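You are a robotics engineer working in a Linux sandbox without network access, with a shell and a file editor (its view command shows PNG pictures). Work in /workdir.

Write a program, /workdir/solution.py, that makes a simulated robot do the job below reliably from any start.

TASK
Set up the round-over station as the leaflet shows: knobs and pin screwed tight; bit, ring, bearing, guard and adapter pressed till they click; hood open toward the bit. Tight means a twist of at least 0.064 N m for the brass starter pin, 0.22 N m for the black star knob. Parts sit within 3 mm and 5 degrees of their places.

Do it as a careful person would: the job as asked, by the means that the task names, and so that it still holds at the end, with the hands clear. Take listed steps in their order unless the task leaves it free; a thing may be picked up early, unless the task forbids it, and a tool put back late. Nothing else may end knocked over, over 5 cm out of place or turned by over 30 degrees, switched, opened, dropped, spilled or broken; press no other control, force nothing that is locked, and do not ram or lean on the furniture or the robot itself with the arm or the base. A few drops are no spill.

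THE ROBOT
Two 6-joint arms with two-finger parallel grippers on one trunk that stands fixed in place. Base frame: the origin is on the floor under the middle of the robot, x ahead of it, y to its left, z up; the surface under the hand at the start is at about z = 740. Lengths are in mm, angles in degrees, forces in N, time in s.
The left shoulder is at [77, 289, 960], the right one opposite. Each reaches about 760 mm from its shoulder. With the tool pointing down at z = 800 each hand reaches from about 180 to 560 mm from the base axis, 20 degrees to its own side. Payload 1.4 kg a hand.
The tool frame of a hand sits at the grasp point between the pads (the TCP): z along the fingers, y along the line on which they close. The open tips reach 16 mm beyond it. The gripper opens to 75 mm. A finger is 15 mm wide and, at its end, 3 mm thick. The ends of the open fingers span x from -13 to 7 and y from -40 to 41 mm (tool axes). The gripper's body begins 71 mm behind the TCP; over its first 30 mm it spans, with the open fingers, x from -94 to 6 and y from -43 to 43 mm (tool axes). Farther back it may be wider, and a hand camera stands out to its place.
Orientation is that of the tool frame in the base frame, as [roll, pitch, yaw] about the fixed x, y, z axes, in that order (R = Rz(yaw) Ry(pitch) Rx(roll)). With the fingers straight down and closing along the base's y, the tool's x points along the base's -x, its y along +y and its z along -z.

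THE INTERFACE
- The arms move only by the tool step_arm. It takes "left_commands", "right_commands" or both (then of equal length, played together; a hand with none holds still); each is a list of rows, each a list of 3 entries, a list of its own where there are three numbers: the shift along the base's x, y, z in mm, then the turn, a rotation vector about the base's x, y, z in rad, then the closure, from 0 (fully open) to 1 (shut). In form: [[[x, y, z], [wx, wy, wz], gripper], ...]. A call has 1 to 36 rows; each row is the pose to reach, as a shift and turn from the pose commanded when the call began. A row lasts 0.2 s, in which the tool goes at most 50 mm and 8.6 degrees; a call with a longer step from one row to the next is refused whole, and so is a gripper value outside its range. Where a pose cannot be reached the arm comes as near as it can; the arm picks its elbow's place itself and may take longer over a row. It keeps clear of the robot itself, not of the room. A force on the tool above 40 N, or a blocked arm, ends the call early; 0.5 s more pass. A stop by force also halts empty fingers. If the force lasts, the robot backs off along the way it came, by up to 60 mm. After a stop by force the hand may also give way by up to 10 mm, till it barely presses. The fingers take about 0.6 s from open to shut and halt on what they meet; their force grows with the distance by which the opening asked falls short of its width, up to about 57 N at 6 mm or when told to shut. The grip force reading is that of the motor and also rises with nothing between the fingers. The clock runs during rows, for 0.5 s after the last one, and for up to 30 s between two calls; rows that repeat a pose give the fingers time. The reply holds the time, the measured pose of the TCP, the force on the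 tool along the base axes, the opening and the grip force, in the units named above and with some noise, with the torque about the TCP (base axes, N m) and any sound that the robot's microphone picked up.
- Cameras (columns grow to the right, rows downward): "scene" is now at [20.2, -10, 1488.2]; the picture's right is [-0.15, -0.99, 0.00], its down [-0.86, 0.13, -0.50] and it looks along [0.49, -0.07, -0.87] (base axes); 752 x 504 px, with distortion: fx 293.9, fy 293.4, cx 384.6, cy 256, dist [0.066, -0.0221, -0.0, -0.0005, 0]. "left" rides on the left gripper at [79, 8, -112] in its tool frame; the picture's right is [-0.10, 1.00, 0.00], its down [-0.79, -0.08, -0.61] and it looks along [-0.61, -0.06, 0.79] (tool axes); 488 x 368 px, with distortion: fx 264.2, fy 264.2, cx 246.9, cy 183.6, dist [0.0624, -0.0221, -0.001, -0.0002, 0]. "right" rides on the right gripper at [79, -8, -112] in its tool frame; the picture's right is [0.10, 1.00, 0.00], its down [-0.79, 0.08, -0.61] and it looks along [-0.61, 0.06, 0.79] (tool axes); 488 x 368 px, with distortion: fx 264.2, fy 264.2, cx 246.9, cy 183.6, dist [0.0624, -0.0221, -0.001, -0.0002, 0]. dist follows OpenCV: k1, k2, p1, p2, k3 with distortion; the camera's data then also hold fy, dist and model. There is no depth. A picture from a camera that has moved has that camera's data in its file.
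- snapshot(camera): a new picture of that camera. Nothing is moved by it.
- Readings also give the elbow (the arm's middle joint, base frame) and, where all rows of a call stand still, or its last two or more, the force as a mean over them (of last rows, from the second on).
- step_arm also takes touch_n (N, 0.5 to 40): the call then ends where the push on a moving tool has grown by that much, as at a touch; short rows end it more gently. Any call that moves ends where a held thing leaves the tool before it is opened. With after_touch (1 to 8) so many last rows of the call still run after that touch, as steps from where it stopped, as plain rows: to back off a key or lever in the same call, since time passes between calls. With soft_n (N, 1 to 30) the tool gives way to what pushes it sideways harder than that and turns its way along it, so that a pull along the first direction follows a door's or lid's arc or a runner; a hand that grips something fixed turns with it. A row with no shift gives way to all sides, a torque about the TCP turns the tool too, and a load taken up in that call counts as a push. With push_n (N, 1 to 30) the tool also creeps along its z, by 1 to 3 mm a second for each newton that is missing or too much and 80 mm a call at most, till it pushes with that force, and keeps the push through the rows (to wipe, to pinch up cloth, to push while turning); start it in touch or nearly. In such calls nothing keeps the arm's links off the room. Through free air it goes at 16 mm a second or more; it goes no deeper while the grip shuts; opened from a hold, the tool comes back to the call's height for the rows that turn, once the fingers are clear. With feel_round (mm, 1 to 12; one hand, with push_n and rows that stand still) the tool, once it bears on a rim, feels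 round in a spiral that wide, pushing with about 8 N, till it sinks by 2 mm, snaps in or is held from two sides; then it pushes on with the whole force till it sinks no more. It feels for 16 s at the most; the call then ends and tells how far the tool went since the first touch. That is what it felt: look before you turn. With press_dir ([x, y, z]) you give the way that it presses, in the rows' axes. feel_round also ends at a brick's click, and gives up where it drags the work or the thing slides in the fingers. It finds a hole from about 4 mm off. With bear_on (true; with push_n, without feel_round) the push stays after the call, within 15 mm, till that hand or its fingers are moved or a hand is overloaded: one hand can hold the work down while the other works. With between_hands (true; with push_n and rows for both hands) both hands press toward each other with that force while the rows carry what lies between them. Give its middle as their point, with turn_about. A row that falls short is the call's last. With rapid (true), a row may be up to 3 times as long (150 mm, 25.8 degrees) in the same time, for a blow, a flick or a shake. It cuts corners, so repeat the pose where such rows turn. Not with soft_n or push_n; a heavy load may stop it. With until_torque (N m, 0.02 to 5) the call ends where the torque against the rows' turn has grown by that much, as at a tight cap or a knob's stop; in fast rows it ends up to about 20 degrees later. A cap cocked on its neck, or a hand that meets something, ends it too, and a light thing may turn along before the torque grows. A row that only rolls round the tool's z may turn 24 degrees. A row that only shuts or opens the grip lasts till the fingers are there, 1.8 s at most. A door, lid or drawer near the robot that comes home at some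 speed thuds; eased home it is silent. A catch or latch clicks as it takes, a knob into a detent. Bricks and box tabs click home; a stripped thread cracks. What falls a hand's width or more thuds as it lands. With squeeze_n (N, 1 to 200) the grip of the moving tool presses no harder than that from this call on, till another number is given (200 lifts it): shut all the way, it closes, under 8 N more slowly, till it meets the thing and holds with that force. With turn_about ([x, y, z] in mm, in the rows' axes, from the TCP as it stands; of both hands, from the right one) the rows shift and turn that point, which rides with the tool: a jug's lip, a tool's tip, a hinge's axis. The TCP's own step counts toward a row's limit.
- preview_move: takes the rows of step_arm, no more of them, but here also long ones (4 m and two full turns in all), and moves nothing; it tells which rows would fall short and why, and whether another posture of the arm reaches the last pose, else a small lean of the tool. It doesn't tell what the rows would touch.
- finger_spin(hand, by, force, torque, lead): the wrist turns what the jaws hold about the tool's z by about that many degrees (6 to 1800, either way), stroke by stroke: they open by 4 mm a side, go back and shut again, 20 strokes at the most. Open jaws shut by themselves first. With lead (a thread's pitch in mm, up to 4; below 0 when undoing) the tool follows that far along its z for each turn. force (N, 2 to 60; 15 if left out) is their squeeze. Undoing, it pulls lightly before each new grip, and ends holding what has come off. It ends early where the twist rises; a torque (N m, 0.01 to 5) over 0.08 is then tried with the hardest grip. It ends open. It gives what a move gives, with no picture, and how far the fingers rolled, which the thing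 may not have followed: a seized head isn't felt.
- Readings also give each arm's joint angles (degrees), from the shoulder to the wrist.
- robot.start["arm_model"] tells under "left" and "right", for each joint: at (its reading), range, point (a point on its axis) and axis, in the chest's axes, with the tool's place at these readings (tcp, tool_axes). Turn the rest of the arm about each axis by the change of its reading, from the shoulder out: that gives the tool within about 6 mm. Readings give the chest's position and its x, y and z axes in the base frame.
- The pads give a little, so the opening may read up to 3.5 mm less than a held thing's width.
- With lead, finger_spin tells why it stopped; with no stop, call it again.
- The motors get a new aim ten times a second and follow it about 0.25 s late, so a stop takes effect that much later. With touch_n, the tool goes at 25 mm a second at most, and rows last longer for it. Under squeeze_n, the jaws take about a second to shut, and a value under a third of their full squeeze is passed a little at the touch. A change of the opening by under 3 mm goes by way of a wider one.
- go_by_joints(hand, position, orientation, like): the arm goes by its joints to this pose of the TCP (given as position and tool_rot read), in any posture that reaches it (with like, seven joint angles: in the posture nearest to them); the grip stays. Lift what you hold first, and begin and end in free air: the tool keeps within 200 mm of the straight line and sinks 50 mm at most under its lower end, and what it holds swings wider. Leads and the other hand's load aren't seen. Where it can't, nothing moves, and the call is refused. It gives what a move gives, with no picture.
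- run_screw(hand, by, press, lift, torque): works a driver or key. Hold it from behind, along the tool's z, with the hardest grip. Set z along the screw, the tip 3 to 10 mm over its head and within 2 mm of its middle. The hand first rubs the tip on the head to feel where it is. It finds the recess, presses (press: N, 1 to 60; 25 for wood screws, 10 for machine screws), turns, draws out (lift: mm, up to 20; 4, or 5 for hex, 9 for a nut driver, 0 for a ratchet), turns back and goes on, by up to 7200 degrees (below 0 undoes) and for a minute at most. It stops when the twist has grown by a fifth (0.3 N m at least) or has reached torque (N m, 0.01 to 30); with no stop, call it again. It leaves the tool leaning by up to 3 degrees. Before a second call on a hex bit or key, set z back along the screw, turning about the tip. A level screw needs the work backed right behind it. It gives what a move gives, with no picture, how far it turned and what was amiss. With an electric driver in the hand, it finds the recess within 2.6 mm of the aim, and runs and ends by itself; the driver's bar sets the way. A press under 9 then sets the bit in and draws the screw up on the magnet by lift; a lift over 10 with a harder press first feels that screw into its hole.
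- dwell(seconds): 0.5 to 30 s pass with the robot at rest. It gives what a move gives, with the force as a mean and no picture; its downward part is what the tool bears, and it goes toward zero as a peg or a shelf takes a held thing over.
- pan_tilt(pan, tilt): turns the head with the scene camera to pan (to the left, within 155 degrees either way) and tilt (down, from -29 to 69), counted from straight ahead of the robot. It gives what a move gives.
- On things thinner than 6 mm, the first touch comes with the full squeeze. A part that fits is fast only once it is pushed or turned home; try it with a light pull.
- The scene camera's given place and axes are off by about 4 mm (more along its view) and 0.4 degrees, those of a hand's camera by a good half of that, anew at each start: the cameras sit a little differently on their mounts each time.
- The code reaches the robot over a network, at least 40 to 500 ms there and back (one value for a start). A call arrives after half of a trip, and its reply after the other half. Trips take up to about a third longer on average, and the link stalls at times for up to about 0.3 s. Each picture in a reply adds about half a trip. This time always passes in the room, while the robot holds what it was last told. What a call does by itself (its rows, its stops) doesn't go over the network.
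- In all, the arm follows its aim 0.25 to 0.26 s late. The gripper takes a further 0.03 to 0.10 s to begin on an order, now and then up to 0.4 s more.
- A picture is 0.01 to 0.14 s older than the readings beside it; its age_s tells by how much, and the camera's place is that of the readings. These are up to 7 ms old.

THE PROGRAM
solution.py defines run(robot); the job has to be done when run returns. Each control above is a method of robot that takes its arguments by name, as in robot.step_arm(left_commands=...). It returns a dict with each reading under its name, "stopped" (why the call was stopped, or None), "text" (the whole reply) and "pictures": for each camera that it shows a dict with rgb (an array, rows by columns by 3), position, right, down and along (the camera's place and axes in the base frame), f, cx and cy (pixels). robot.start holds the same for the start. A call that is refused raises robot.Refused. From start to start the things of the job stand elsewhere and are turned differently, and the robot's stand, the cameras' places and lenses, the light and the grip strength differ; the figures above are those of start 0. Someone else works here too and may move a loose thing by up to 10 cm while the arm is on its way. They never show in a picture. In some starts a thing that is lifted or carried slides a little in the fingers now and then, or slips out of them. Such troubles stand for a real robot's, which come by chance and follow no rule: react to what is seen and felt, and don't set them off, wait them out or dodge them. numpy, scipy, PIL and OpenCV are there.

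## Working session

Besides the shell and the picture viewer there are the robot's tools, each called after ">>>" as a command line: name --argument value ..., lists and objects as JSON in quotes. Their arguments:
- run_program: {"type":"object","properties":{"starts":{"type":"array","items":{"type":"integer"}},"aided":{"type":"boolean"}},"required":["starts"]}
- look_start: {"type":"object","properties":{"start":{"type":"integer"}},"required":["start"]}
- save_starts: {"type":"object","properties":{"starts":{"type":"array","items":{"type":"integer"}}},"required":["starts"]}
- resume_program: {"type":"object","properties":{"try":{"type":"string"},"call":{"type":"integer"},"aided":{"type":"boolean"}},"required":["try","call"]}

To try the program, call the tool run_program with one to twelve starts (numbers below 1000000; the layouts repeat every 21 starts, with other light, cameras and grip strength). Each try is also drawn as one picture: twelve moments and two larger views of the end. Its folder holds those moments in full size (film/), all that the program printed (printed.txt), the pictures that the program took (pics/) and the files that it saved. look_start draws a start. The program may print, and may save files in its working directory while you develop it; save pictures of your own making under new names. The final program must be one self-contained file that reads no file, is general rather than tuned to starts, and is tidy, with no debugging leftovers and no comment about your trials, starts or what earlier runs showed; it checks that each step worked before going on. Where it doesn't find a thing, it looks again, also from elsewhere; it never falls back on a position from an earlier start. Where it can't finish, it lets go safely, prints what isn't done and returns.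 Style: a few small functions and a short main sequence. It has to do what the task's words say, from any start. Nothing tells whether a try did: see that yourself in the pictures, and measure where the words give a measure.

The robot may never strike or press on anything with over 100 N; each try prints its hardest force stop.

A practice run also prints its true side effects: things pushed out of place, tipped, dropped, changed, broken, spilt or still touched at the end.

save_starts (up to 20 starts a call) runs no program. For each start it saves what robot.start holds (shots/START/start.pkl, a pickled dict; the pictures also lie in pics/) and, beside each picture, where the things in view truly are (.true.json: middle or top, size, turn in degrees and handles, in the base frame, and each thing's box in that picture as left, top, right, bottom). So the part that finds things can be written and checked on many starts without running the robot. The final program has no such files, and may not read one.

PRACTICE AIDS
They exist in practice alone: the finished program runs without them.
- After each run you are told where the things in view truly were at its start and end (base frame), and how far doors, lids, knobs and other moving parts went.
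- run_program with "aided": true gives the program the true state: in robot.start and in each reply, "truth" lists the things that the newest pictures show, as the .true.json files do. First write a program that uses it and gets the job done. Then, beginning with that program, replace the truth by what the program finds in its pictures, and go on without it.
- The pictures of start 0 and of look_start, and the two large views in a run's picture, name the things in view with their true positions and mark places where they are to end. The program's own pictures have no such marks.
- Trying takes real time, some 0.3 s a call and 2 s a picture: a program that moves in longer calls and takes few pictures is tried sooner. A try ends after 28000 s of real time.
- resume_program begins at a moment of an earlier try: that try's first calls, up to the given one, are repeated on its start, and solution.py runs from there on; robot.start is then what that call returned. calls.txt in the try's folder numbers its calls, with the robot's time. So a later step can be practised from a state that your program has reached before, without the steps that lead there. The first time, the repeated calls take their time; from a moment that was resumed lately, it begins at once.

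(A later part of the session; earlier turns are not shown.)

```bash
cd /workdir; cat src/s4_motion.py src/s5_plan.py
```

```text
# ---------------------------------------------------------------- looking and moving

def tool(x, y, z, yaw=0.0, pitch=0.0):
    """A tool pose; with pitch, the wrist leans back toward the hand's camera."""
    return at(x, y, z, yaw) @ pose(turn=(0, -pitch, 0)) @ DOWN


def raised(T, height):
    return at(z=height) @ T


def between(A, B, share):
    return moved(A, step_between(A, B) * share)


@lru_cache
def hand_points(opening):
    """Points on the outside of the gripper, its camera and the wrist, in the tool frame."""
    points = []
    for side in (-1, 1):
        for solid in FINGERS[side]:
            for share in np.linspace(0, 1, 4, endpoint=False):
                front, back, inner, rear = solid.corners[:4] * (1 - share) + solid.corners[4:] * share
                points += [p + (0, side * opening / 2, 0) for p in (back, inner, *np.linspace(front, rear, 4))]
    half = max(45, opening / 2 + 28)
    points += product(np.linspace(-94, 10, 5), np.linspace(-half, half, 5), (-71, -101))
    points += product((55, 80, 105), (-30, 0, 30), (-88, -112, -140))
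    points += [(x - 44, y, z) for x, y in disc(36)[::10] for z in (-130, -170, -210)]
    return np.array(points)


def thing_points(name):
    return np.vstack([solid.edges[::2, :3] for solid in SHAPES[kind_of(name)]])


def within_reach(hand, T):
    """That pose, or the nearest one toward the arm's foot that the arm reaches."""
    inward = unit(np.array([60, 300 * side_of(hand), T[2, 3]]) - T[:3, 3])
    for back in range(0, 160, 8):
        if joints_for(hand, at(*inward * back) @ T) is not None:
            return at(*inward * back) @ T
    raise Trouble("a place is out of reach")


class Cell:
    """The robot, with what it knows of the room."""

    def __init__(self, robot):
        self.robot, self.world, self.sounds = robot, World(), ""
        self.take(robot.start)
        self.aim, self.closure = dict(self.world.read), dict.fromkeys(HANDS, 0.0)
        for hand in HANDS:
            mount = inv(self.world.read[hand]) @ camera_pose(robot.start["pictures"][hand])
            self.world.put(hand + " camera", hand, mount, doubt(1.3, 2.6, .2, .2))

    def take(self, reply):
        self.reply, self.joints = reply, {}
        for hand in HANDS:
            turn = Rotation.from_euler("xyz", reply[hand + "_tool_rot"], degrees=True).as_rotvec()
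            self.joints[hand] = np.delete(reply[hand + "_joint angles"], 2) * DEG
            self.world.note_arm(hand, pose(reply[hand + "_position"], turn), self.joints[hand])
            self.world.opening[hand] = reply[hand + "_opening"]

    def held(self, hand):
        return [name for name in self.world.things if self.world.parent[name] == hand]

    def force(self, hand):
        return np.array(self.reply.get(hand + "_mean force", self.reply[hand + "_wrist_force"]))

    def snapshot(self, camera):
        reply, world = self.robot.snapshot(camera=camera), self.world
        data, self.sounds = reply["pictures"][camera], self.sounds + (reply.get("heard") or "")
        if camera in HANDS:
            world.note_arm(camera, camera_pose(data) @ inv(world.rest[camera + " camera"]), self.joints[camera])
        elif "scene camera" not in world.rest:
            world.put("scene camera", None, camera_pose(data), doubt(3, 6, .4, .4))
        self.picture = Picture(data, camera)
        return self.picture

    def look(self, hand, *wanted):
        """Fit the plate, these things and what the hand holds to a new picture; returns how well each shows."""
        picture, world, shares = self.snapshot(hand), self.world, {}
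        held = self.held(hand)
        if not held and world.opening[hand] > 30:
            fit(world, picture, [hand])
        apart = [name for first in (*held, *wanted) for name in world.family(first)]
        for first in dict.fromkeys(("plate", *map(world.root, wanted), *held, *wanted)):
            names = [name for name in world.family(first) if first in apart or name not in apart]
            if first == "plate":
                shares.update(fit_wider(world, picture, names, hand + " slack", 3 * SLACK))
            else:
                shares.update(fit_wider(world, picture, names, first, SLID if first in held else NUDGED))
        return shares

    def send(self, hand, poses, hold=1, **options):
        """Run the hand through these commanded poses. Returns why it stopped early, if it did."""
        poses = list(poses) + [poses[-1]] * hold
        for first in range(0, len(poses), 36):
            part = poses[first:first + 36]
            steps = [step_between(self.aim[hand], T) for T in part]
            rows = [[step[:3].tolist(), step[3:].tolist(), self.closure[hand]] for step in steps]
            self.take(self.robot.step_arm(**{hand + "_commands": rows}, **options))
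            self.sounds += self.reply.get("heard") or ""
            stop = self.reply["stopped"] or ("out of reach" if "out of reach" in self.reply["text"] else None)
            self.aim[hand] = self.world.read[hand] if stop or "push_n" in options else part[-1]
            if stop:
                return stop
        return None

    def shift(self, hand, step, pace=6, hold=1, **options):
        """Move by a step from the commanded pose, at so many mm a row."""
        step = np.pad(np.array(step, float), (0, 6 - len(step)))
        n = int(max(norm(step[:3]) / pace, norm(step[3:]) / (.4 * DEG * pace))) + 1
        return self.send(hand, [moved(self.aim[hand], step * (i + 1) / n) for i in range(n)], hold, **options)

    def jaws(self, hand, opening, **options):
        self.closure[hand] = float(np.clip(1 - opening / 75, 0, 1))
        return self.send(hand, [self.aim[hand]], 2, **options)

    def reading_for(self, hand, T):
        """What the hand's pose reads when it truly is at T."""
        q = joints_for(hand, within_reach(hand, T))
        return moved(T, -self.world.arm_error(hand, error_basis(hand, q)))

    def route(self, hand, goal, height):
        """Commanded poses: up to that height, across by the joints, and down to the goal."""
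        ends = [self.aim[hand], self.reading_for(hand, goal)]
        tops = [within_reach(hand, raised(T, max(0, height - T[2, 3]))) for T in ends]
        a, b = (joints_for(hand, T) for T in tops)
        across = []
        for share in np.linspace(0, 1, int(abs(b - a).max() / (2 * DEG)) + 2):
            T = chain(hand, a + (b - a) * share)[0]
            across.append(raised(T, max(0, between(*tops, share)[2, 3] - T[2, 3])))
        return np.array([between(ends[0], tops[0], share) for share in np.linspace(0, 1, 8)] + across
                        + [between(tops[1], ends[1], share) for share in np.linspace(0, 1, 8)])

    def travel(self, hand, goal, pace=26):
        """Go to a pose through free air, as low as the things on the way allow."""
        world, held = self.world, self.held(hand)
        if norm(step_between(self.aim[hand], world.read[hand]) * [1, 1, 1, 100, 100, 100]) > 6:
            self.aim[hand] = world.read[hand]
        points = np.vstack([hand_points(round(max(world.opening[hand], 75 * (1 - self.closure[hand]))))[::2]]
                           + [carry(inv(world.pose(hand)) @ world.pose(name), thing_points(name)) for name in held])
        obstacles, error = world.scene([hand, *held]), world.pose(hand) @ inv(world.read[hand])
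        for height in np.arange(min(goal[2, 3], self.aim[hand][2, 3]), 1030, 14):
            path = self.route(hand, goal, height)
            gaps = clearance(obstacles, np.vstack([carry(error @ T, points) for T in path])).reshape(len(path), -1).min(1)
            ends = [np.maximum(0, norm(path[:, :2, 3] - T[:2, 3], axis=1) - 10) / 3 for T in (path[0], path[-1])]
            if (gaps > np.minimum(16, np.minimum(gaps[0] + ends[0], gaps[-1] + ends[1]) - 3)).all():
                break
        lengths = [max(norm(step[:3]), norm(step[3:]) / DEG * 4.5) for step in map(step_between, path, path[1:])]
        along = np.r_[0, np.cumsum(lengths)] + np.arange(len(path)) * 1e-6
        time = np.linspace(0, 1, int(1.4 * along[-1] / pace) + 3)[1:]
        marks = np.interp(along[-1] * (time - .4 * np.sin(2 * np.pi * time) / (2 * np.pi)), along, range(len(path)))
        stop = self.send(hand, [between(path[int(m)], path[min(int(m) + 1, len(path) - 1)], m % 1) for m in marks], 4)
        if stop:
            raise Trouble(f"the {hand} hand stopped on its way: {stop}")

    def park(self, hand):
        aside = tool(250, 440 * side_of(hand), 1000)
        if norm(self.miss(hand, aside)[:3]) > 30:
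            self.travel(hand, aside)

    def miss(self, name, goal):
        return step_between(self.world.pose(name), goal)

    def nudge(self, hand, name, step, pace=4, **options):
        """Move the hand so that its tool, or the part in it, makes a step."""
        now, grip = self.world.pose(name), self.world.pose(hand)
        return self.shift(hand, step_between(grip, moved(now, step) @ inv(now) @ grip), pace, 2, **options)


# ---------------------------------------------------------------- the leaflet's steps, and how to grip for them

class Place:
    """Where a part rests on a base. It meets its guide `entry` higher, coming from `aside` along x."""

    def __init__(self, base, rest, entry=0.0, aside=0.0, short=0.0):
        self.base, self.rest, self.entry, self.aside, self.short = base, rest, entry, aside, short


SEATS = {
    "bit": Place("plate", at(0, 0, -33.8), 22.4),
    "ring": Place("plate", at(0, 0, -6.4), 6.4, short=4),
    "bearing": Place("bit", at(0, 0, 40.3), 9.1),
    "pin": Place("plate", at(-50, -65), 9, short=6),
    "fence": Place("plate", at(68), 15.5),
    "left knob": Place("plate", at(68, 100, 5.7), 9.8, short=6),
    "right knob": Place("plate", at(68, -100, 5.7), 9.8, short=6),
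    "hood": Place("fence", at(-13.5), 5.7, aside=5),
    "adapter": Place("hood", at(0, 0, 35.1), 19),
    "right featherboard": Place("fence", at(-50.8, -92, 49.9), 9, aside=-4),
    "left featherboard": Place("fence", at(-50.8, 92, 49.9), 9, aside=-4),
    "guard": Place("fence", at(-50.8, 0, 49.9), 9),
}
CLICKS = ("bit", "ring", "bearing", "adapter", "guard")
TWISTS = {"pin": .18, "knob": .42}
ROUND = ("bit", "ring", "bearing", "pin", "knob", "adapter")


class Grip:
    """Where the fingers take a part, in its frame: their width, and how low their tips go."""

    def __init__(self, width, low, yaws, pad=7, x=0, ys=(0,)):
        self.width, self.low, self.yaws, self.pad, self.x, self.ys = width, low, yaws, pad, x, ys
        self.wide, self.loose = round(min(75, width + 16)), round(width + 8)

    def tool_on_part(self, yaw, pitch, y):
        T = tool(self.x, y, 0, yaw, pitch) @ at(-.5 + .36 * self.pad, 0, -16 + .93 * self.pad)
        return raised(T, self.low - carry(T, FINGERS[1][0].corners)[:, 2].min())


def degrees(first, last, gap):
    return np.arange(first, last + .1, gap) * DEG


ALL_ROUND, SQUARE, PITCHES = degrees(-180, 168, 12), degrees(0, 180, 180), degrees(-20, 50, 5)
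GRIPS = {
    "bit": [Grip(32.4, 27.5, np.r_[degrees(-70, -40, 15), degrees(110, 140, 15)], 4)],
    "ring": [Grip(55.4, 2.5, ALL_ROUND, 2)],
    "bearing": [Grip(19, .5, ALL_ROUND, 4)],
    "pin": [Grip(13.6, 13, ALL_ROUND, 8)],
    "knob": [Grip(32, 39, degrees(18, 342, 36), 9)],
    "adapter": [Grip(34.4, 28, ALL_ROUND, 9)],
    "hood": [Grip(31.6, 38, ALL_ROUND, 8)],
    "fence": [Grip(18, 29, SQUARE + 90 * DEG, 11, -50.8, (0, -15, 15, -30, 30))],
    "featherboard": [Grip(22.2, 12, SQUARE, 8), Grip(16.2, 12, SQUARE + 90 * DEG, 8)],
    "guard": [Grip(50, 4, SQUARE, 7), Grip(17.1, 6, SQUARE + 90 * DEG, 6)],
}
Move = namedtuple("Move", "cost name hand grip hold place end")


def strain(hand, T, obstacles, opening, lifts=(0, 45)):
    """How awkward a tool pose is, with the lifts over it: infinite if out of reach or in collision."""
    room = np.inf
    for lift in lifts[::-1]:
        q = joints_for(hand, raised(T, lift))
        if q is None or abs(q[5]) > 113 * DEG:
            return np.inf
        room = min(room, joint_room(q) / DEG)
    gap = clearance(obstacles, carry(T, hand_points(opening))).min()
    return np.inf if gap < -.5 else 6 / (gap + 1.5) + 12 / (room + 2) + .3 * abs(q[4] - np.pi / 2)


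def easiest_move(world, name, start, place):
    """The easiest way to take a part at a pose and set it in a place; None if there is none."""
    kind, obstacles, best = kind_of(name), world.scene([*world.family(name), *HANDS]), None
    base = world.pose(place.base) @ at(z=place.short)
    ends = [place.rest @ at(yaw=yaw) for yaw in (ALL_ROUND if kind in ROUND else [0])]
    for pitch, grip, hand in product(sorted(PITCHES, key=lambda pitch: abs(pitch - 8 * DEG)), GRIPS[kind], HANDS):
        for y in grip.ys:
            least = abs(pitch - 8 * DEG) / (12 * DEG) + abs(y) / 30
            if best and least + .7 > best.cost:
                continue
            holds = [grip.tool_on_part(yaw, pitch, y) for yaw in grip.yaws]
            takes = np.array([strain(hand, start @ hold, obstacles, grip.wide) for hold in holds])
            for i in takes.argsort()[:1 if kind in ROUND else None]:
                if np.isfinite(takes[i]):
                    sets = np.array([strain(hand, base @ end @ holds[i], obstacles, grip.loose) for end in ends])
                    cost = least + takes[i] + sets.min()
                    if kind in TWISTS and place is SEATS[name]:
                        cost += 25 / max(np.isfinite(sets).sum() - 3, .1)
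                    if cost < (best.cost if best else 40):
                        best = Move(cost, name, hand, grip, holds[i], place, ends[sets.argmin()])
    return best


def stopovers(world, name):
    """Places where a part can be set down to be gripped anew."""
    if name in ON_HOLDER and kind_of(name) != "knob":
        twins = [SEATS[other] for other in SEATS if other != name and kind_of(other) == kind_of(name)]
        places = [Place("holder", ON_HOLDER[name], 14), *twins]
    elif name == "fence":
        x, y = world.pose(name)[:2, 3]
        places = [Place("table", at(a, b, 0, yaw_of(world.pose(name)) - turn))
                  for a, b, turn in product(np.arange(330, x + 20, 30), (y + 10, y + 40, y + 70), degrees(0, 30, 15))]
    else:
        places = [Place("table", at(x, y)) for x, y in product((270, 320), range(-200, 201, 50))]
    others = world.scene(["table", *world.family(name), *HANDS])
    points = lambda place: carry(world.pose(place.base) @ place.rest, thing_points(name))
    return [place for place in places if clearance(others, points(place)).min() > (12 if place.base == "table" else -2)]


def next_move(world, name):
    """The move into the part's seat or, if no grip serves for that, to a stopover."""
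    start, seat = world.pose(name), SEATS[name]
    direct = easiest_move(world, name, start, seat)
    if direct:
        return direct
    pairs = []
    for place in stopovers(world, name):
        second = easiest_move(world, name, world.pose(place.base) @ place.rest, seat)
        first = second and easiest_move(world, name, start, place)
        if first:
            pairs.append((first.cost + second.cost, first))
    if not pairs:
        raise Trouble(f"no grip brings the {name} to its place")
    return min(pairs, key=lambda pair: pair[0])[1]
```

```bash
cd /workdir; cat src/s6_job.py; cat dev/build.py dev/debug.py dev/tr.py dev/ov.py dev/lib.py dev/t1.py
```

```text
# ---------------------------------------------------------------- finding things

WHERE = {
    "plate": ((330, 600, -250, 150), degrees(-20, 20, 5), 39.8),
    "leaflet": ((560, 850, -400, 200), degrees(-21, 21, 3), 0),
    "holder": ((300, 650, 0, 460), degrees(-45, 45, 5), 0),
    "fence": ((280, 700, -580, -150), degrees(50, 130, 4), 0),
    "adapter": ((220, 720, -520, 100), [0], 0),
    "hood": ((200, 680, -520, 100), degrees(-45, 45, 15), 0),
}


def survey(cell):
    for hand in HANDS:
        cell.park(hand)
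    cell.take(cell.robot.pan_tilt(pan=0, tilt=60))
    picture = cell.snapshot("scene")
    for name, where in WHERE.items():
        cell.world.put(name, None, at(), ON_TABLE)
        for part in ON_HOLDER if name == "holder" else ():
            cell.world.put(part, name, ON_HOLDER[part], SEATED)
        search(cell.world, picture, name, *where)


def locate(cell, name):
    for hand in HANDS:
        cell.park(hand)
    root = cell.world.root(name)
    if root not in WHERE or root == "plate":
        raise Trouble("lost " + name)
    search(cell.world, cell.snapshot("scene"), root, *WHERE[root])


def sight(cell, hand, name):
    if not cell.look(hand, name)[name] >= SEEN:
        raise Trouble(f"the {name} is not where it should be")


# ---------------------------------------------------------------- taking and placing

def lower(cell, hand, name, goal, stop, slow, most=6):
    """Steer the tool or its part down to `stop` over a goal, gently below `slow`. Returns the height reached."""
    for _ in range(30):
        miss = cell.miss(name, goal())
        if -miss[2] < stop + 1 or cell.force(hand)[2] > most or "snap" in cell.sounds:
            break
        stride = min(-miss[2] - stop + .3, max(3, .7 * (-miss[2] - slow)))
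        step = miss * (.9 if norm(miss[:2]) > 3 else .6)
        cell.nudge(hand, name, np.r_[step[:2], -stride, step[3:]], max(1.6, stride / 3))
    return -cell.miss(name, goal())[2]


def ease(cell, hand):
    """Take the push off what the hand bears on."""
    if cell.force(hand)[2] > 5:
        cell.shift(hand, (0, 0, cell.force(hand)[2] / 2), 3, 2)


def take(cell, move):
    world, name, hand = cell.world, move.name, move.hand
    goal = lambda: world.pose(name) @ move.hold
    cell.park(HANDS[hand == "left"])
    cell.closure[hand], cell.sounds = 1 - move.grip.wide / 75, ""
    cell.travel(hand, raised(goal(), 48))
    sight(cell, hand, name)
    lower(cell, hand, hand, goal, 22, 0)
    sight(cell, hand, name)
    if lower(cell, hand, hand, goal, 0, -2) > 3:
        raise Trouble(f"the fingers met something beside the {name}")
    cell.jaws(hand, 0)
    if not -5 < world.opening[hand] - move.grip.width < 3:
        raise Trouble(f"the fingers missed the {name}")
    world.attach(name, hand, doubt(1.2, 1, 2, 4))
    cell.shift(hand, (0, 0, 40), 5, 2)
    sight(cell, hand, name)


def wiggle(cell, hand, radius):
    """Circle on a rim under a light push, so that the part finds its guide."""
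    turns = np.linspace(0, 2 * np.pi, 13)[1:]
    cell.send(hand, [at(radius * np.cos(a), radius * np.sin(a)) @ cell.aim[hand] for a in turns] + [cell.aim[hand]], 2)


def insert(cell, move):
    world, name, hand, place = cell.world, move.name, move.hand, move.place
    goal = lambda: world.pose(place.base) @ move.end
    beside = lambda: world.pose(place.base) @ at(place.aside) @ move.end
    cell.travel(hand, raised(beside(), place.entry + 30) @ inv(world.pose(name)) @ world.pose(hand), 20)
    sight(cell, hand, name)
    lower(cell, hand, name, beside, place.entry + 12, 0)
    sight(cell, hand, name)
    stop = place.short if name == "ring" else -4
    for radius in (1.5, 2.5, 3.5):
        if lower(cell, hand, name, goal, stop, place.entry + 2) > place.short + 1.2:
            sight(cell, hand, name)
        if -cell.miss(name, goal())[2] < place.short + 1.5 or "snap" in cell.sounds:
            return
        wiggle(cell, hand, radius)
    raise Trouble(f"the {name} does not go in")


def press(cell, hand, name, goal):
    lower(cell, hand, name, goal, -8, 9, 30)
    if "snap" not in cell.sounds:
        raise Trouble("no click was heard")


def let_go(cell, move):
    world, name, hand = cell.world, move.name, move.hand
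    ease(cell, hand)
    off = inv(world.pose(move.place.base) @ move.end) @ world.pose(name)
    world.put(name, move.place.base, move.end @ at(yaw=yaw_of(off)), doubt(1, 1, 1.5, 2))
    cell.jaws(hand, world.opening[hand] + 10)


def press_ring(cell, move):
    """Push it flush with the fingertips."""
    cell.shift(move.hand, (0, 0, 14), 5, 2)
    cell.jaws(move.hand, 43)
    goal = lambda: cell.world.pose("plate") @ raised(move.end, 6.4 - move.grip.low) @ move.hold
    press(cell, move.hand, move.hand, goal)


def leave(cell, move):
    """Lift the hand off a part and check that it sits in its place."""
    world, name, place = cell.world, move.name, move.place
    cell.shift(move.hand, (0, 0, 40), 6, 2)
    sight(cell, move.hand, name)
    rest = inv(world.pose(place.base)) @ world.pose(name)
    off = step_between(move.end, rest)
    if place.base != "table":
        if norm(off[:3]) > 3 or tilt_of(rest) > 5 * DEG:
            raise Trouble(f"the {name} does not sit in its place")
        world.put(name, place.base, move.end @ at(yaw=off[5] * (kind_of(name) in ROUND)), SEATED)


# ---------------------------------------------------------------- screwing

def stroke_range(cell, hand, tool_at, now, obstacles, opening):
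    """The lowest and highest angle, about the present one, at which the hand may hold a screw."""
    ends = []
    for way in (-1, 1):
        angles = now + way * degrees(0, 120, 4)
        free = [np.isfinite(strain(hand, tool_at(a, 3), obstacles, opening, (-3, 12))) for a in angles[1:]]
        ends.append(angles[max(0, np.argmin(free + [False]) - 2)])
    middle = np.clip(np.mean(ends), now - 60 * DEG, now + 60 * DEG)
    return max(ends[0], middle - 65 * DEG), min(ends[1], middle + 65 * DEG)


def screw(cell, move):
    """Turn a part down its thread, stroke by stroke, until the twist on it is high enough."""
    world, name, hand = cell.world, move.name, move.hand
    axis, hold = world.pose(move.place.base) @ move.place.rest, inv(world.pose(name)) @ world.pose(hand)
    tool_at = lambda angle, height: axis @ at(z=height, yaw=angle) @ hold
    angle_now = lambda near: near + yaw_of(at(yaw=-near) @ inv(axis) @ world.pose(hand) @ inv(hold))

    def swing(first, last, height, **options):
        angles = np.linspace(first, last, int(abs(last - first) / (7 * DEG)) + 2)[1:]
        return cell.send(hand, [cell.reading_for(hand, tool_at(a, height)) for a in angles], 2, **options)

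    angle, height = angle_now(0), move.place.short
    low, high = stroke_range(cell, hand, tool_at, angle, world.scene([name, *HANDS]), move.grip.loose)
    for _ in range(int(9 * 2 * np.pi / (high - low))):
        first, stopped = angle, swing(angle, low, height - 2.5, until_torque=.07)
        angle = angle_now(low) if stopped else low
        while stopped and angle > low:
            angle -= 2.5 * DEG
            swing(angle + DEG, angle, height - 1.5)
            if cell.reply[hand + "_wrist_torque"][2] > TWISTS[kind_of(name)]:
                swing(angle, angle_now(angle) + .5 * DEG, height)
                return
        height = max(0, height - (first - angle) / (2 * np.pi))
        world.attach(name, move.place.base, SEATED)
        cell.jaws(hand, move.grip.loose + 2)
        swing(angle, high, height)
        cell.jaws(hand, 0)
        world.attach(name, hand, doubt(1, 1, 1, 3))
        angle = high
    raise Trouble(f"the {name} does not get tight")


# ---------------------------------------------------------------- the job

def carry_out(cell, move):
    name, final = move.name, move.place is SEATS[move.name]
    take(cell, move)
    insert(cell, move)
    if final and kind_of(name) in TWISTS:
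        screw(cell, move)
    elif final and name in CLICKS and name != "ring":
        press(cell, move.hand, name, lambda: cell.world.pose(move.place.base) @ move.end)
    let_go(cell, move)
    if final and name == "ring":
        press_ring(cell, move)
    leave(cell, move)
    return final


def mount(cell, name):
    for _ in range(3):
        if carry_out(cell, next_move(cell.world, name)):
            return


def run(robot):
    cell = Cell(robot)
    survey(cell)
    for name in SEATS:
        mount(cell, name)
    for hand in HANDS:
        cell.park(hand)
import sys,glob,pickle,base64,os
# build.py final | - [run tag]   env STOP=name EXTRA=file
src=''.join(open(f).read() for f in sorted(glob.glob('/workdir/src/s[0-9]*.py')))
if sys.argv[1]!='final':
    if sys.argv[1]!='-': src+='\n'+open(sys.argv[1]).read()
    src+='\nSTOP=%r\n'%os.environ.get('STOP')
    if len(sys.argv)>2:
        d=sorted(glob.glob('/workdir/runs/%s*'%sys.argv[2]))[0]; S=pickle.load(open(d+'/states.pkl','rb')); n=min(k for k in S if S[k][0]==sys.argv[3]); src+='RESUME=(%d,%r,%r)\n'%(n,base64.b64encode(S[n][1]),S[n][0]); print('resume',os.path.basename(d),n)
    else: src+='RESUME=None\n'
    src+=open('/workdir/dev/debug.py').read()
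compile(src,'s','exec'); open('/workdir/solution.py','w').write(src.rstrip()+'\n')


# ======== development harness
import pickle, time, zlib, base64, traceback, sys
np.set_printoptions(precision=1, suppress=True, linewidth=200)
LOG = []; NCALL = [0]; OUT = open('trace.txt', 'w'); CELL = []
def ps(T): return '(%.1f %.1f %.1f y%.1f t%.1f)' % (*T[:3, 3], yaw_of(T) / DEG, tilt_of(T) / DEG)
def ms(m): return '[%.1f %.1f %.1f|%.1f %.1f %.1f]' % (*m[:3], *m[3:] / DEG)
def fs(f): return '[%.0f %.0f %.0f]' % tuple(f)
def say(*a): print('#%d' % NCALL[0], *a, file=OUT, flush=True)
_print = print
def print(*a, **k):
    _print(*a, **k)
    if 'file' not in k: say('PRINT', *a)
class Recorder:
    def __init__(s, robot): s.robot = robot; s.start = robot.start; s.Refused = robot.Refused
    def __getattr__(s, name):
        def call(**kw):
            r = getattr(s.robot, name)(**kw); NCALL[0] += 1
            keep = dict(r); keep['pictures'] = {c: dict(p, rgb=cv2.imencode('.jpg', p['rgb'], [1, 97, cv2.IMWRITE_JPEG_SAMPLING_FACTOR, 0x111111])[1]) for c, p in (r.get('pictures') or {}).items()}
            LOG.append(dict(n=NCALL[0], call=name, kw=kw, reply=keep))
            odd = [l for l in r['text'].split('\n') if l.split(':')[0] not in r and 'joints allow' not in l] if name != 'snapshot' else []
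            odd += [k + ' ' + str(r[k])[:70] for k in ('heard', 'stopped') if r.get(k)]
            if odd: say('    !', ' / '.join(odd)[:260])
            return r
        return call
def truth_of(word):
    return ' '.join('<%d %d %d y%d t%d>' % (*t['centre'], (t['yaw'] + 270) % 360 - 180, t['tilt']) for t in (LOG[-1]['reply'].get('truth') or []) if word in t['name'].split()[-1])
def world_now(w): return dict(x=w.x.copy(), slots=dict(w.slots), rest=dict(w.rest), parent=dict(w.parent), read=dict(w.read), basis=dict(w.basis), opening=dict(w.opening), things=list(w.things))
def _after(owner, name, then, first=None):
    f = getattr(owner, name) if owner else globals()[name]
    def g(*a, **k):
        if first: first(*a, **k)
        r = f(*a, **k); then(r, *a, **k); return r
    setattr(owner, name, g) if owner else globals().__setitem__(name, g)
def _looked(shares, cell, hand, *wanted):
    w = cell.world; LOG[-1].update(world=world_now(w), shares=shares)
    say('  look', 'plate %.2f' % shares.get('plate', np.nan), *['%s %.2f %s %s' % (n, shares.get(n, np.nan), ps(w.pose(n)), truth_of(kind_of(n))) for n in wanted])
_after(Cell, 'look', _looked)
def _snapped(pic, cell, camera): LOG[-1].update(world=world_now(cell.world))
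_after(Cell, 'snapshot', _snapped)
def _nudged(r, cell, hand, name, *a, **k):
    goal = sys._getframe(2).f_locals.get('goal'); say('    v', ms(-cell.miss(name, goal())) if goal else '', fs(cell.force(hand)))
_after(Cell, 'nudge', _nudged)
def _jaws(r, cell, hand, opening, **k):
    if sys._getframe(2).f_code.co_name != 'screw' or opening == 0: say('  jaws', '%.1f' % cell.world.opening[hand], fs(cell.force(hand)))
_after(Cell, 'jaws', _jaws)
def _sent(r, cell, hand, *a, **k):
    if sys._getframe(2).f_code.co_name == 'swing' and cell.closure[hand] == 1: say('    swing', ps(cell.world.pose(hand) @ DOWN), fs(cell.force(hand)), '<%.2f %.2f %.2f>' % tuple(cell.reply[hand + '_wrist_torque']))
_after(Cell, 'send', _sent)
def _searched(r, world, picture, name, *a, **k):
    LOG[-1].update(world=world_now(world)); say('search', name, r, ps(world.pose(name)) if name in world.things else '', truth_of(kind_of(name)))
_after(None, 'search', _searched)
def _moving(cell, m):
    w = cell.world; say('MOVE', m.name, m.hand, '%.1f' % m.cost, ps(w.pose(m.name) @ m.hold @ DOWN), '>', m.place.base, ps(w.pose(m.place.base) @ m.end @ m.hold @ DOWN))
_after(None, 'carry_out', lambda *a: 0, _moving)
for _n in ('insert', 'wiggle', 'press', 'screw', 'let_go', 'leave', 'locate'):
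    if _n in globals(): _after(None, _n, lambda *a, **k: 0, lambda *a, _n=_n, **k: say(' ', _n))
STATES = {}
def checkpoint(cell, tag):
    if NCALL[0] not in STATES: STATES[NCALL[0]] = (tag, zlib.compress(pickle.dumps((vars(cell.world), {k: v for k, v in vars(cell).items() if k not in ('robot', 'world', 'picture', 'reply')})))); say('== checkpoint', tag)
_mount = mount
def mount(cell, name):
    if RESUME and list(SEATS).index(name) < list(SEATS).index(RESUME[2]): return
    if STOP == name: raise SystemError('stop')
    checkpoint(cell, name); return _mount(cell, name)
if RESUME:
    def _restore(cell, robot):
        cell.robot = robot; cell.world = World(); a, b = pickle.loads(zlib.decompress(base64.b64decode(RESUME[1])))
        vars(cell.world).update(a); vars(cell).update(b); cell.take(robot.robot.dwell(seconds=.5)); NCALL[0] = RESUME[0] + 1
    Cell.__init__ = _restore; survey = lambda cell: None
_run = run
def run(robot):
    try: _run(Recorder(robot)); say('END')
    except Exception: e = traceback.format_exc(); say(e[-700:]); _print(e[-100:])
    finally: pickle.dump(LOG, open('log.pkl', 'wb')); pickle.dump(STATES, open('states.pkl', 'wb'))
# tr.py run [first last] [-v]: compact trace
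import sys,glob,re
a=[x for x in sys.argv[1:] if x!='-v']; full='-v' in sys.argv
lines=open(sorted(glob.glob('/workdir/runs/%s*'%a[0]))[0]+'/trace.txt').read().split('\n')
def num(x):
    if x.isdigit(): return int(x)
    return int([l for l in lines if 'checkpoint '+x in l or 'MOVE '+x in l][0].split()[0][1:])
lo=num(a[1]) if len(a)>1 else 0; hi=num(a[2]) if len(a)>2 else 1e9; n=0; out=[]
for l in lines:
    m=re.match(r'#(\d+)',l); n=int(m.group(1)) if m else n
    if lo<=n<=hi and 'checkpoint' not in l: out.append(re.sub(r' +',' ',l).replace('-0]','0]').replace('-0 ','0 '))
if not full:
    kind=lambda l:(l.split()+['',''])[1]
    o=[]
    for i,l in enumerate(out):
        nxt=kind(out[i+1]) if i+1<len(out) else ''
        if kind(l)=='v' and nxt=='v': continue
        if kind(l) in('swing','jaws') and any(kind(x)=='jaws' for x in out[i+1:i+3]) and any(kind(x)=='swing' for x in out[i+1:i+3]): continue
        o.append(l)
    out=o
print('\n'.join(x[:200] for x in out))
# ov.py run n1,n2,.. [cols scale crop] : overlays
from lib import *
L=load(sys.argv[1]); N={l['n']:l for l in L}
if len(sys.argv)<3:
    for l in L:
        if 'shares' in l: print(l['n'],l['kw']['camera'][0],' '.join('%s:%.2f'%(''.join(x[:3] for x in k.split()),v) for k,v in l['shares'].items() if v==v))
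    sys.exit()
ns=eval('[%s]'%sys.argv[2]); cols=int(sys.argv[3]) if len(sys.argv)>3 else 3; sc=float(sys.argv[4]) if len(sys.argv)>4 else 1.3; crop=eval(sys.argv[5]) if len(sys.argv)>5 else None
ims=[]
for n in ns:
    l=N[abs(n)]; cam=l['kw']['camera']; pic=picture_of(l)
    if 'world' in l and n>0: w=World(); vars(w).update(l['world']); im=overlay(w,pic,sc,gamma=.8)
    else: im=cv2.resize((255*(pic.rgb/255)**.8).astype(np.uint8),None,fx=sc,fy=sc,interpolation=cv2.INTER_CUBIC)
    if crop: im=im[int(crop[0]*sc):int(crop[1]*sc),int(crop[2]*sc):int(crop[3]*sc)]
    ims.append(im[::-1,::-1].copy() if cam!='scene' else im)
mont(ims,cols,labels=ns)
import os; os.environ['OMP_NUM_THREADS']='1'; os.environ['OPENBLAS_NUM_THREADS']='1'
import sys,pickle,time,glob,json
sys.path.insert(0,'/workdir/dev')
for f in sorted(glob.glob('/workdir/src/s[0-9]*.py')): exec(compile(open(f).read(),f,'exec'))
from mont import mont
np.set_printoptions(precision=1,suppress=True,linewidth=200)
def tool_of(r,h): return pose(r[h+'_position'],Rotation.from_euler('xyz',r[h+'_tool_rot'],degrees=True).as_rotvec())
def q_of(r,h): return np.radians(np.delete(r[h+'_joint angles'],2))
def overlay(world,pic,scale=2,names=None,gamma=1):
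    im=cv2.resize(pic.rgb,None,fx=scale,fy=scale,interpolation=cv2.INTER_CUBIC).clip(0,255)
    im=(255*(im/255)**gamma).astype(np.uint8)
    e=Edges(world,pic,names or [n for n in world.things if n!='table']+list(HANDS),world.scene(),9000)
    for p,m in zip(e.pixels,e.normals):
        t=m[::-1]*(1,-1)*0.5; a=((p+t+.5)*scale-.5)*16; b=((p-t+.5)*scale-.5)*16
        cv2.line(im,tuple(a.astype(int)),tuple(b.astype(int)),(0,255,0),1,cv2.LINE_AA,4)
    return im
def ps(T): return '(%.1f %.1f %.1f y%.1f t%.1f)'%(*T[:3,3],yaw_of(T)/DEG,tilt_of(T)/DEG)

def load(run): return pickle.load(open(sorted(glob.glob('/workdir/runs/%s*'%run))[0]+'/log.pkl','rb'))
def picture_of(l):
    cam=l['kw']['camera']; d=dict(l['reply']['pictures'][cam])
    if d['rgb'].ndim<3: d['rgb']=cv2.imdecode(d['rgb'],1)
    return Picture(d,cam)
from lib import *
ims=[]
for s in eval(sys.argv[1]):
    L=pickle.load(open('../runs/007_start%d/log.pkl'%s,'rb')); S=[l for l in L if 'pic' in l]
    w=World()
    for h in HANDS: w.note_arm(h,tool_of(S[0]['last'],h),q_of(S[0]['last'],h)); w.opening[h]=75
    w.put('scene camera',None,camera_pose(S[0]['pic']),doubt(3,6,.4,.4)); pic=Picture(S[0]['pic'],'scene')
    R=lambda a,b,c: np.arange(a,b+.1,c)*DEG
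    for name,area,yaws,lift in (('plate',(330,600,-250,150),R(-20,20,5),39.8),('leaflet',(560,850,-400,200),R(-21,21,3),0),('holder',(300,650,0,460),R(-45,45,5),0),('fence',(280,700,-580,-150),R(50,130,4),0),('adapter',(220,720,-520,100),[0],0),('hood',(200,680,-520,100),R(-180,165,15),0)):
        t=time.time(); w.put(name,None,at(),ON_TABLE)
        if name=='holder':
            for n,T in ON_HOLDER.items(): w.put(n,'holder',T,SEATED)
        ok=search(w,pic,name,area,yaws,lift); print(s,name,ok,ps(w.pose(name)),' '.join('%.2f'%a for a,T in w.trials),'%.1fs'%(time.time()-t),flush=True)
    ims.append(overlay(w,pic,2)[160:740,400:1240])
mont(ims,2)
```

View /workdir/start0/pics/000_scene.png

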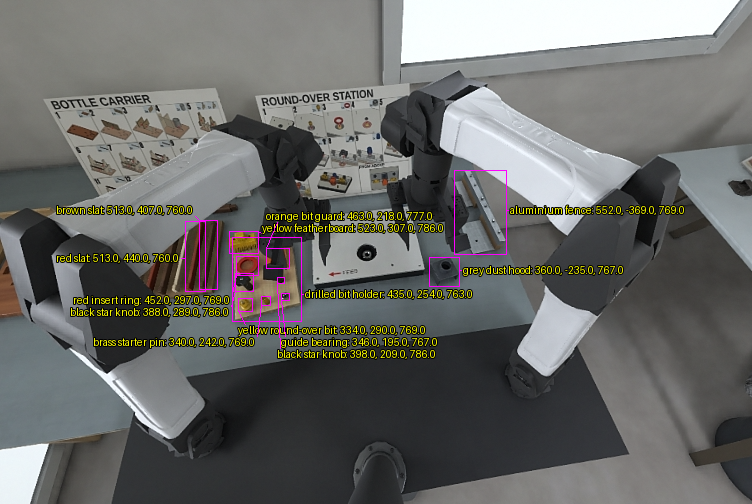

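```bash
cd /workdir; ls runs shots 2>/dev/null | tr '\n' ' '; echo; ls runs/013_start19; cd dev; python3 tr.py 013_start19 hood -v | head -60; cat ../shots/0/pics/*scene*.true.json | head -c 3000
```

```text
runs: 002_start2 003_start2 004_start19 005_start19 006_start19 006_start3 006_start5 007_start0 007_start1 007_start12 007_start15 007_start2 007_start3 007_start5 007_start7 008_start19 009_start19 010_start19 011_start19 012_start19 013_start1 013_start19 013_start2 014_start1 015_start19 016_start1 016_start19  shots: 0 1 10 11 12 13 14 15 16 17 18 19 2 3 4 5 6 7 8 9 
calls.txt
film
film.png
log.pkl
pics
printed.txt
solution.py
states.pkl
trace.txt
#453 look plate 0.97 right knob 0.48 (505.0 -132.2 785.5 y-127.3 t0.5) <508 70 814 y-43 t0> <508 -130 814 y-82 t0>
#453 MOVE hood right 2.2 (307.0 -198.2 794.8 y38.6 t15.0) > fence (489.3 -31.5 834.7 y-0.6 t14.9)
#455 look plate 0.99 hood 0.72 (310.1 -194.9 740.1 y36.7 t0.0) <314 -195 767 y36 t0>
#456 v [1.2 0.7 23.5|0.3 -0.0 2.6] [0 0 1]
#457 v [0.1 1.7 22.3|0.4 -0.2 1.0] [0 0 0]
#458 look plate 0.95 hood 0.66 (310.0 -194.9 740.1 y36.4 t0.0) <314 -195 767 y36 t0>
#459 v [1.1 -0.8 5.2|0.3 0.1 0.3] [0 0 1]
#460 v [1.1 0.5 1.2|0.3 0.1 0.3] [0 0 1]
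#461 v [-0.3 -0.2 -1.5|-0.1 -0.0 0.2] [0 0 4]
#462 jaws 30.6 [-1 -1 6]
#464 look plate 0.98 hood 0.79 (310.0 -194.9 778.2 y35.7 t0.9) <315 -195 805 y36 t0>
#464 insert
#466 look plate 0.89 hood 0.81 (493.5 -30.7 815.3 y1.7 t0.7) <497 -29 843 y2 t0>
#467 v [-1.4 0.8 18.5|0.4 0.3 0.3] [0 0 0]
#468 look plate 0.78 hood 0.84 (495.8 -29.2 799.1 y-0.1 t0.8) <499 -28 826 y0 t0>
#469 v [-0.3 -1.3 7.0|-0.3 0.3 0.0] [3 2 0]
#470 v [-0.5 -1.2 6.3|-0.2 0.2 -0.1] [2 2 3]
#471 v [-0.5 -1.4 5.7|-0.2 0.1 -0.1] [2 2 6]
#472 v [-0.8 -1.2 4.8|-0.3 -0.1 0.0] [1 1 8]
#473 look plate 0.83 hood 0.75 (493.5 -34.1 785.8 y-0.7 t0.3) <497 -32 813 y0 t1>
#473 wiggle
#475 look plate 0.69 hood 0.75 (494.0 -34.4 785.8 y-0.8 t0.6) <497 -32 813 y0 t1>
#475 wiggle
#477 look plate 0.80 hood 0.76 (493.8 -33.9 785.4 y-0.8 t0.6) <497 -31 813 y0 t1>
#477 wiggle
#478 ^^^^^
 File "solution.py", line 1306, in mount
 ~~~~~~^^^^^^^^^^^^
 File "solution.py", line 1227, in mount
 if carry_out(cell, next_move(cell.world, name)):
 ~~~~~~~~~^^^^^^^^^^^^^^^^^^^^^^^^^^^^^^^^^^^
 File "solution.py", line 1274, in g
 r = f(*a, **k); then(r, *a, **k); return r
 File "solution.py", line 1213, in carry_out
 insert(cell, move)
 ~~~~~~^^^^^^^^^^^^
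 File "solution.py", line 1274, in g
 r = f(*a, **k); then(r, *a, **k); return r
 File "solution.py", line 1125, in insert
 raise Trouble(f"the {name} does not go in")
<run_path>.Trouble: the hood does not go in


{"time_s": 0.0, "things": [{"name": "aluminium fence", "centre": [552.0, -369.0, 769.0], "size": [280.0, 85.0, 59.0], "yaw": 4.0, "tilt": 0, "foot_top_z": [740.0, 799.0], "box": [454, 170, 506, 254]}, {"name": "grey dust hood", "centre": [360.0, -235.0, 767.0], "size": [59.0, 56.0, 54.0], "yaw": -78.0, "tilt": 0, "foot_top_z": [740.0, 794.0], "box": [429, 257, 459, 286]}, {"name": "yellow featherboard", "centre": [523.0, 307.0, 786.0], "size": [68.0, 27.0, 56.0], "yaw": -83.0, "tilt": 0, "foot_top_z": [758.0, 814.0], "box": [229, 231, 258, 253]}, {"name": "yellow featherboard", "centre": [533.0, 225.0, 786.0], "size": [68.0, 27.0, 56.0], "yaw": -83.0, "tilt": 0, "foot_top_z": [758.0, 814.0]}, {"name": "yellow round-over bit", "centre": [334.0, 290.0, 769.0], "size": [32.0, 32.0, 50.0], "yaw": -83.0, "tilt": 0, "foot_top_z": [744.0, 794.0], "box": [238, 298, 252, 311]}, {"name": "red insert ring", "centre": [452.0, 297.0, 769.0], "size": [56.0, 56.0, 7.0], "yaw": -83.0, "tilt": 0, "foot_top_z": [766.0, 773.0], "box": [236, 256, 258, 275]}, {"name": "guide bearing", "centre": [346.0, 195.0, 767.0], "size": [19.0, 19.0, 8.0], "yaw": -83.0, "tilt": 0, "foot_top_z": [763.0, 771.0], "box": [281, 293, 289, 300]}, {"name": "brass starter pin", "centre": [340.0, 242.0, 769.0], "size": [14.0, 14.0, 38.0], "yaw": -83.0, "tilt": 0, "foot_top_z": [750.0, 788.0], "box": [261, 296, 270, 305]}, {"name": "orange bit guard", "centre": [463.0, 218.0, 777.0], "size": [52.0, 63.0, 38.0], "yaw": -83.0, "tilt": 0, "foot_top_z": [758.0, 796.0], "box": [266, 248, 289, 268]}, {"name": "blue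 hose adapter", "centre": [605.0, -148.0, 762.0], "size": [40.0, 40.0, 45.0], "yaw": -111.0, "tilt": 0, "foot_top_z": [740.0, 785.0]}, {"name": "black star knob", "centre": [388.0, 289.0, 786.0], "size": [34.0, 34.0, 56.0], "yaw": -83.0, "tilt": 0, "foot_top_z": [758.0, 814.0], "box": [235, 273, 253, 291]}, {"name": "black star knob", "centre": [398.0, 209.0, 786.0], "size": [34.0, 34.0, 56.0], "yaw": -83.0, "tilt": 0, "foot_top_z": [758.0, 814.0], "box": [277, 277, 284, 283]}, {"name": "drilled bit holder", "centre": [435.0, 254.0, 763.0], "size": [160.0, 240.0, 46.0], "yaw": -83.0, "tilt": 0, "foot_top_z": [740.0, 786.0], "box": [232, 237, 301, 321]}, {"name": "brown slat", "centre": [513.0, 407.0, 760.0], "size": [217.0, 8.0, 28.0], "yaw": 0.0, "tilt": 0, "foot_top_z": [746.0, 774.0], "box": [199, 220, 217, 289]}, {"name": "red slat", "centre": [513.0, 440.0, 760.0], "size": [217.0, 8.0, 28.0], "yaw": 0.0, "tilt": 0, "foot_top_z": [746.0, 774.0], "box": [185, 221, 205, 291]}]}
```

```bash
cd /workdir; ls *.png /tmp/*.png dev/*.png 2>/dev/null; ls runs/002_start2/pics runs/003_start2/pics | head -60
```

```text
/tmp/f.png
/tmp/m.png
/tmp/m2.png
runs/002_start2/pics:
000_left.json
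000_left.png
000_right.json
000_right.png
000_scene.json
000_scene.png

runs/003_start2/pics:
000_left.json
000_left.png
000_right.json
000_right.png
000_scene.json
000_scene.png
002_right.json
002_right.png
004_right.json
004_right.png
007_right.json
007_right.png
009_right.json
009_right.png
011_right.json
011_right.png
013_right.json
013_right.png
016_right.json
016_right.png
018_right.json
018_right.png
021_left.json
021_left.png
023_left.json
023_left.png
025_left.json
025_left.png
027_left.json
027_left.png
029_left.json
029_left.png
032_left.json
032_left.png
034_left.json
034_left.png
036_left.json
036_left.png
```

```bash
cd /workdir; python3 -c "
import cv2,glob,numpy as np
fs=sorted(glob.glob('runs/003_start2/pics/*.png'))
ims=[]
for f in fs:
    im=cv2.resize(cv2.imread(f),(244,184)); cv2.putText(im,f.split('/')[-1][:-4],(3,14),0,.5,(0,255,0)); ims.append(im)
while len(ims)%5: ims.append(ims[0]*0)
cv2.imwrite('/tmp/m.png',np.vstack([np.hstack(ims[i:i+5]) for i in range(0,len(ims),5)]))
"; ls runs/002_start2; cat runs/002_start2/solution.py | head -40
```

```text
picscat: runs/002_start2/solution.py: No such file or directory
```

View /tmp/m.png

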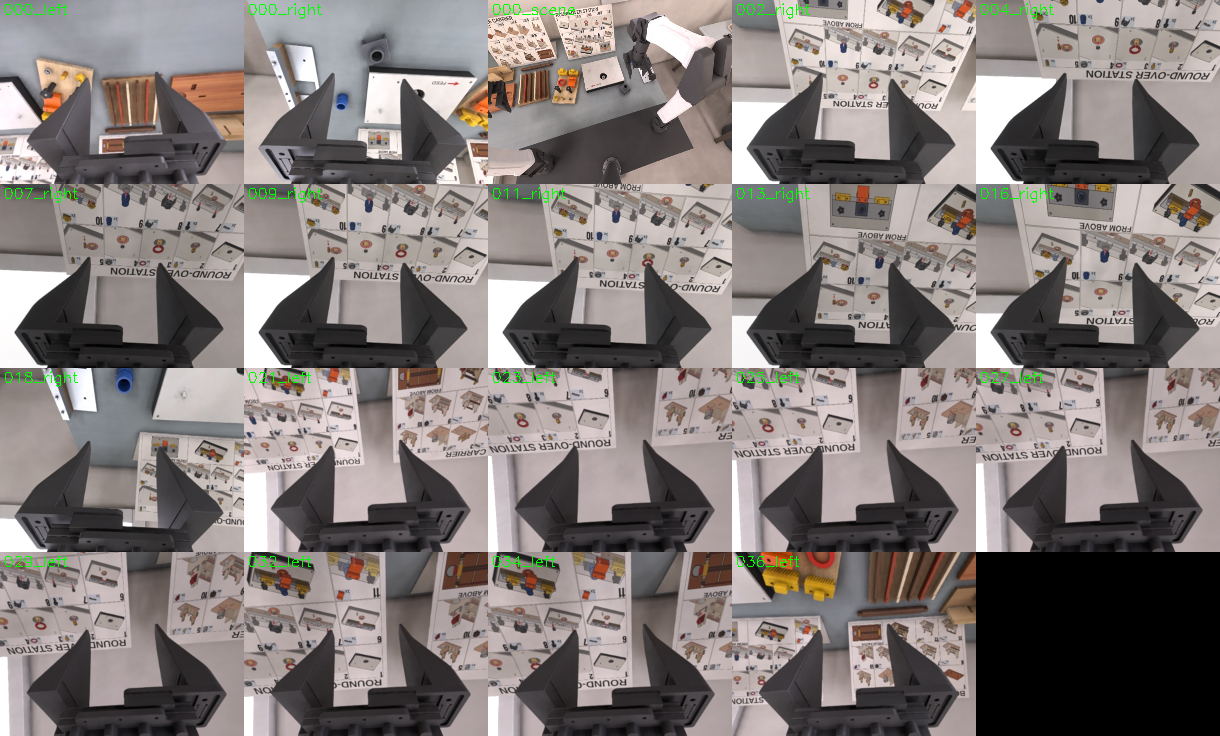

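```bash
cd /workdir; python3 -c "
import cv2,glob,numpy as np
a=cv2.imread('runs/003_start2/pics/013_right.png')[::-1,::-1][170:368]
b=cv2.imread('runs/003_start2/pics/032_left.png')[::-1,::-1][170:368]
cv2.imwrite('/tmp/m.png',cv2.resize(np.vstack([a,b]),None,fx=2.6,fy=2.6,interpolation=cv2.INTER_CUBIC))
"
```

```text
(no output)
```

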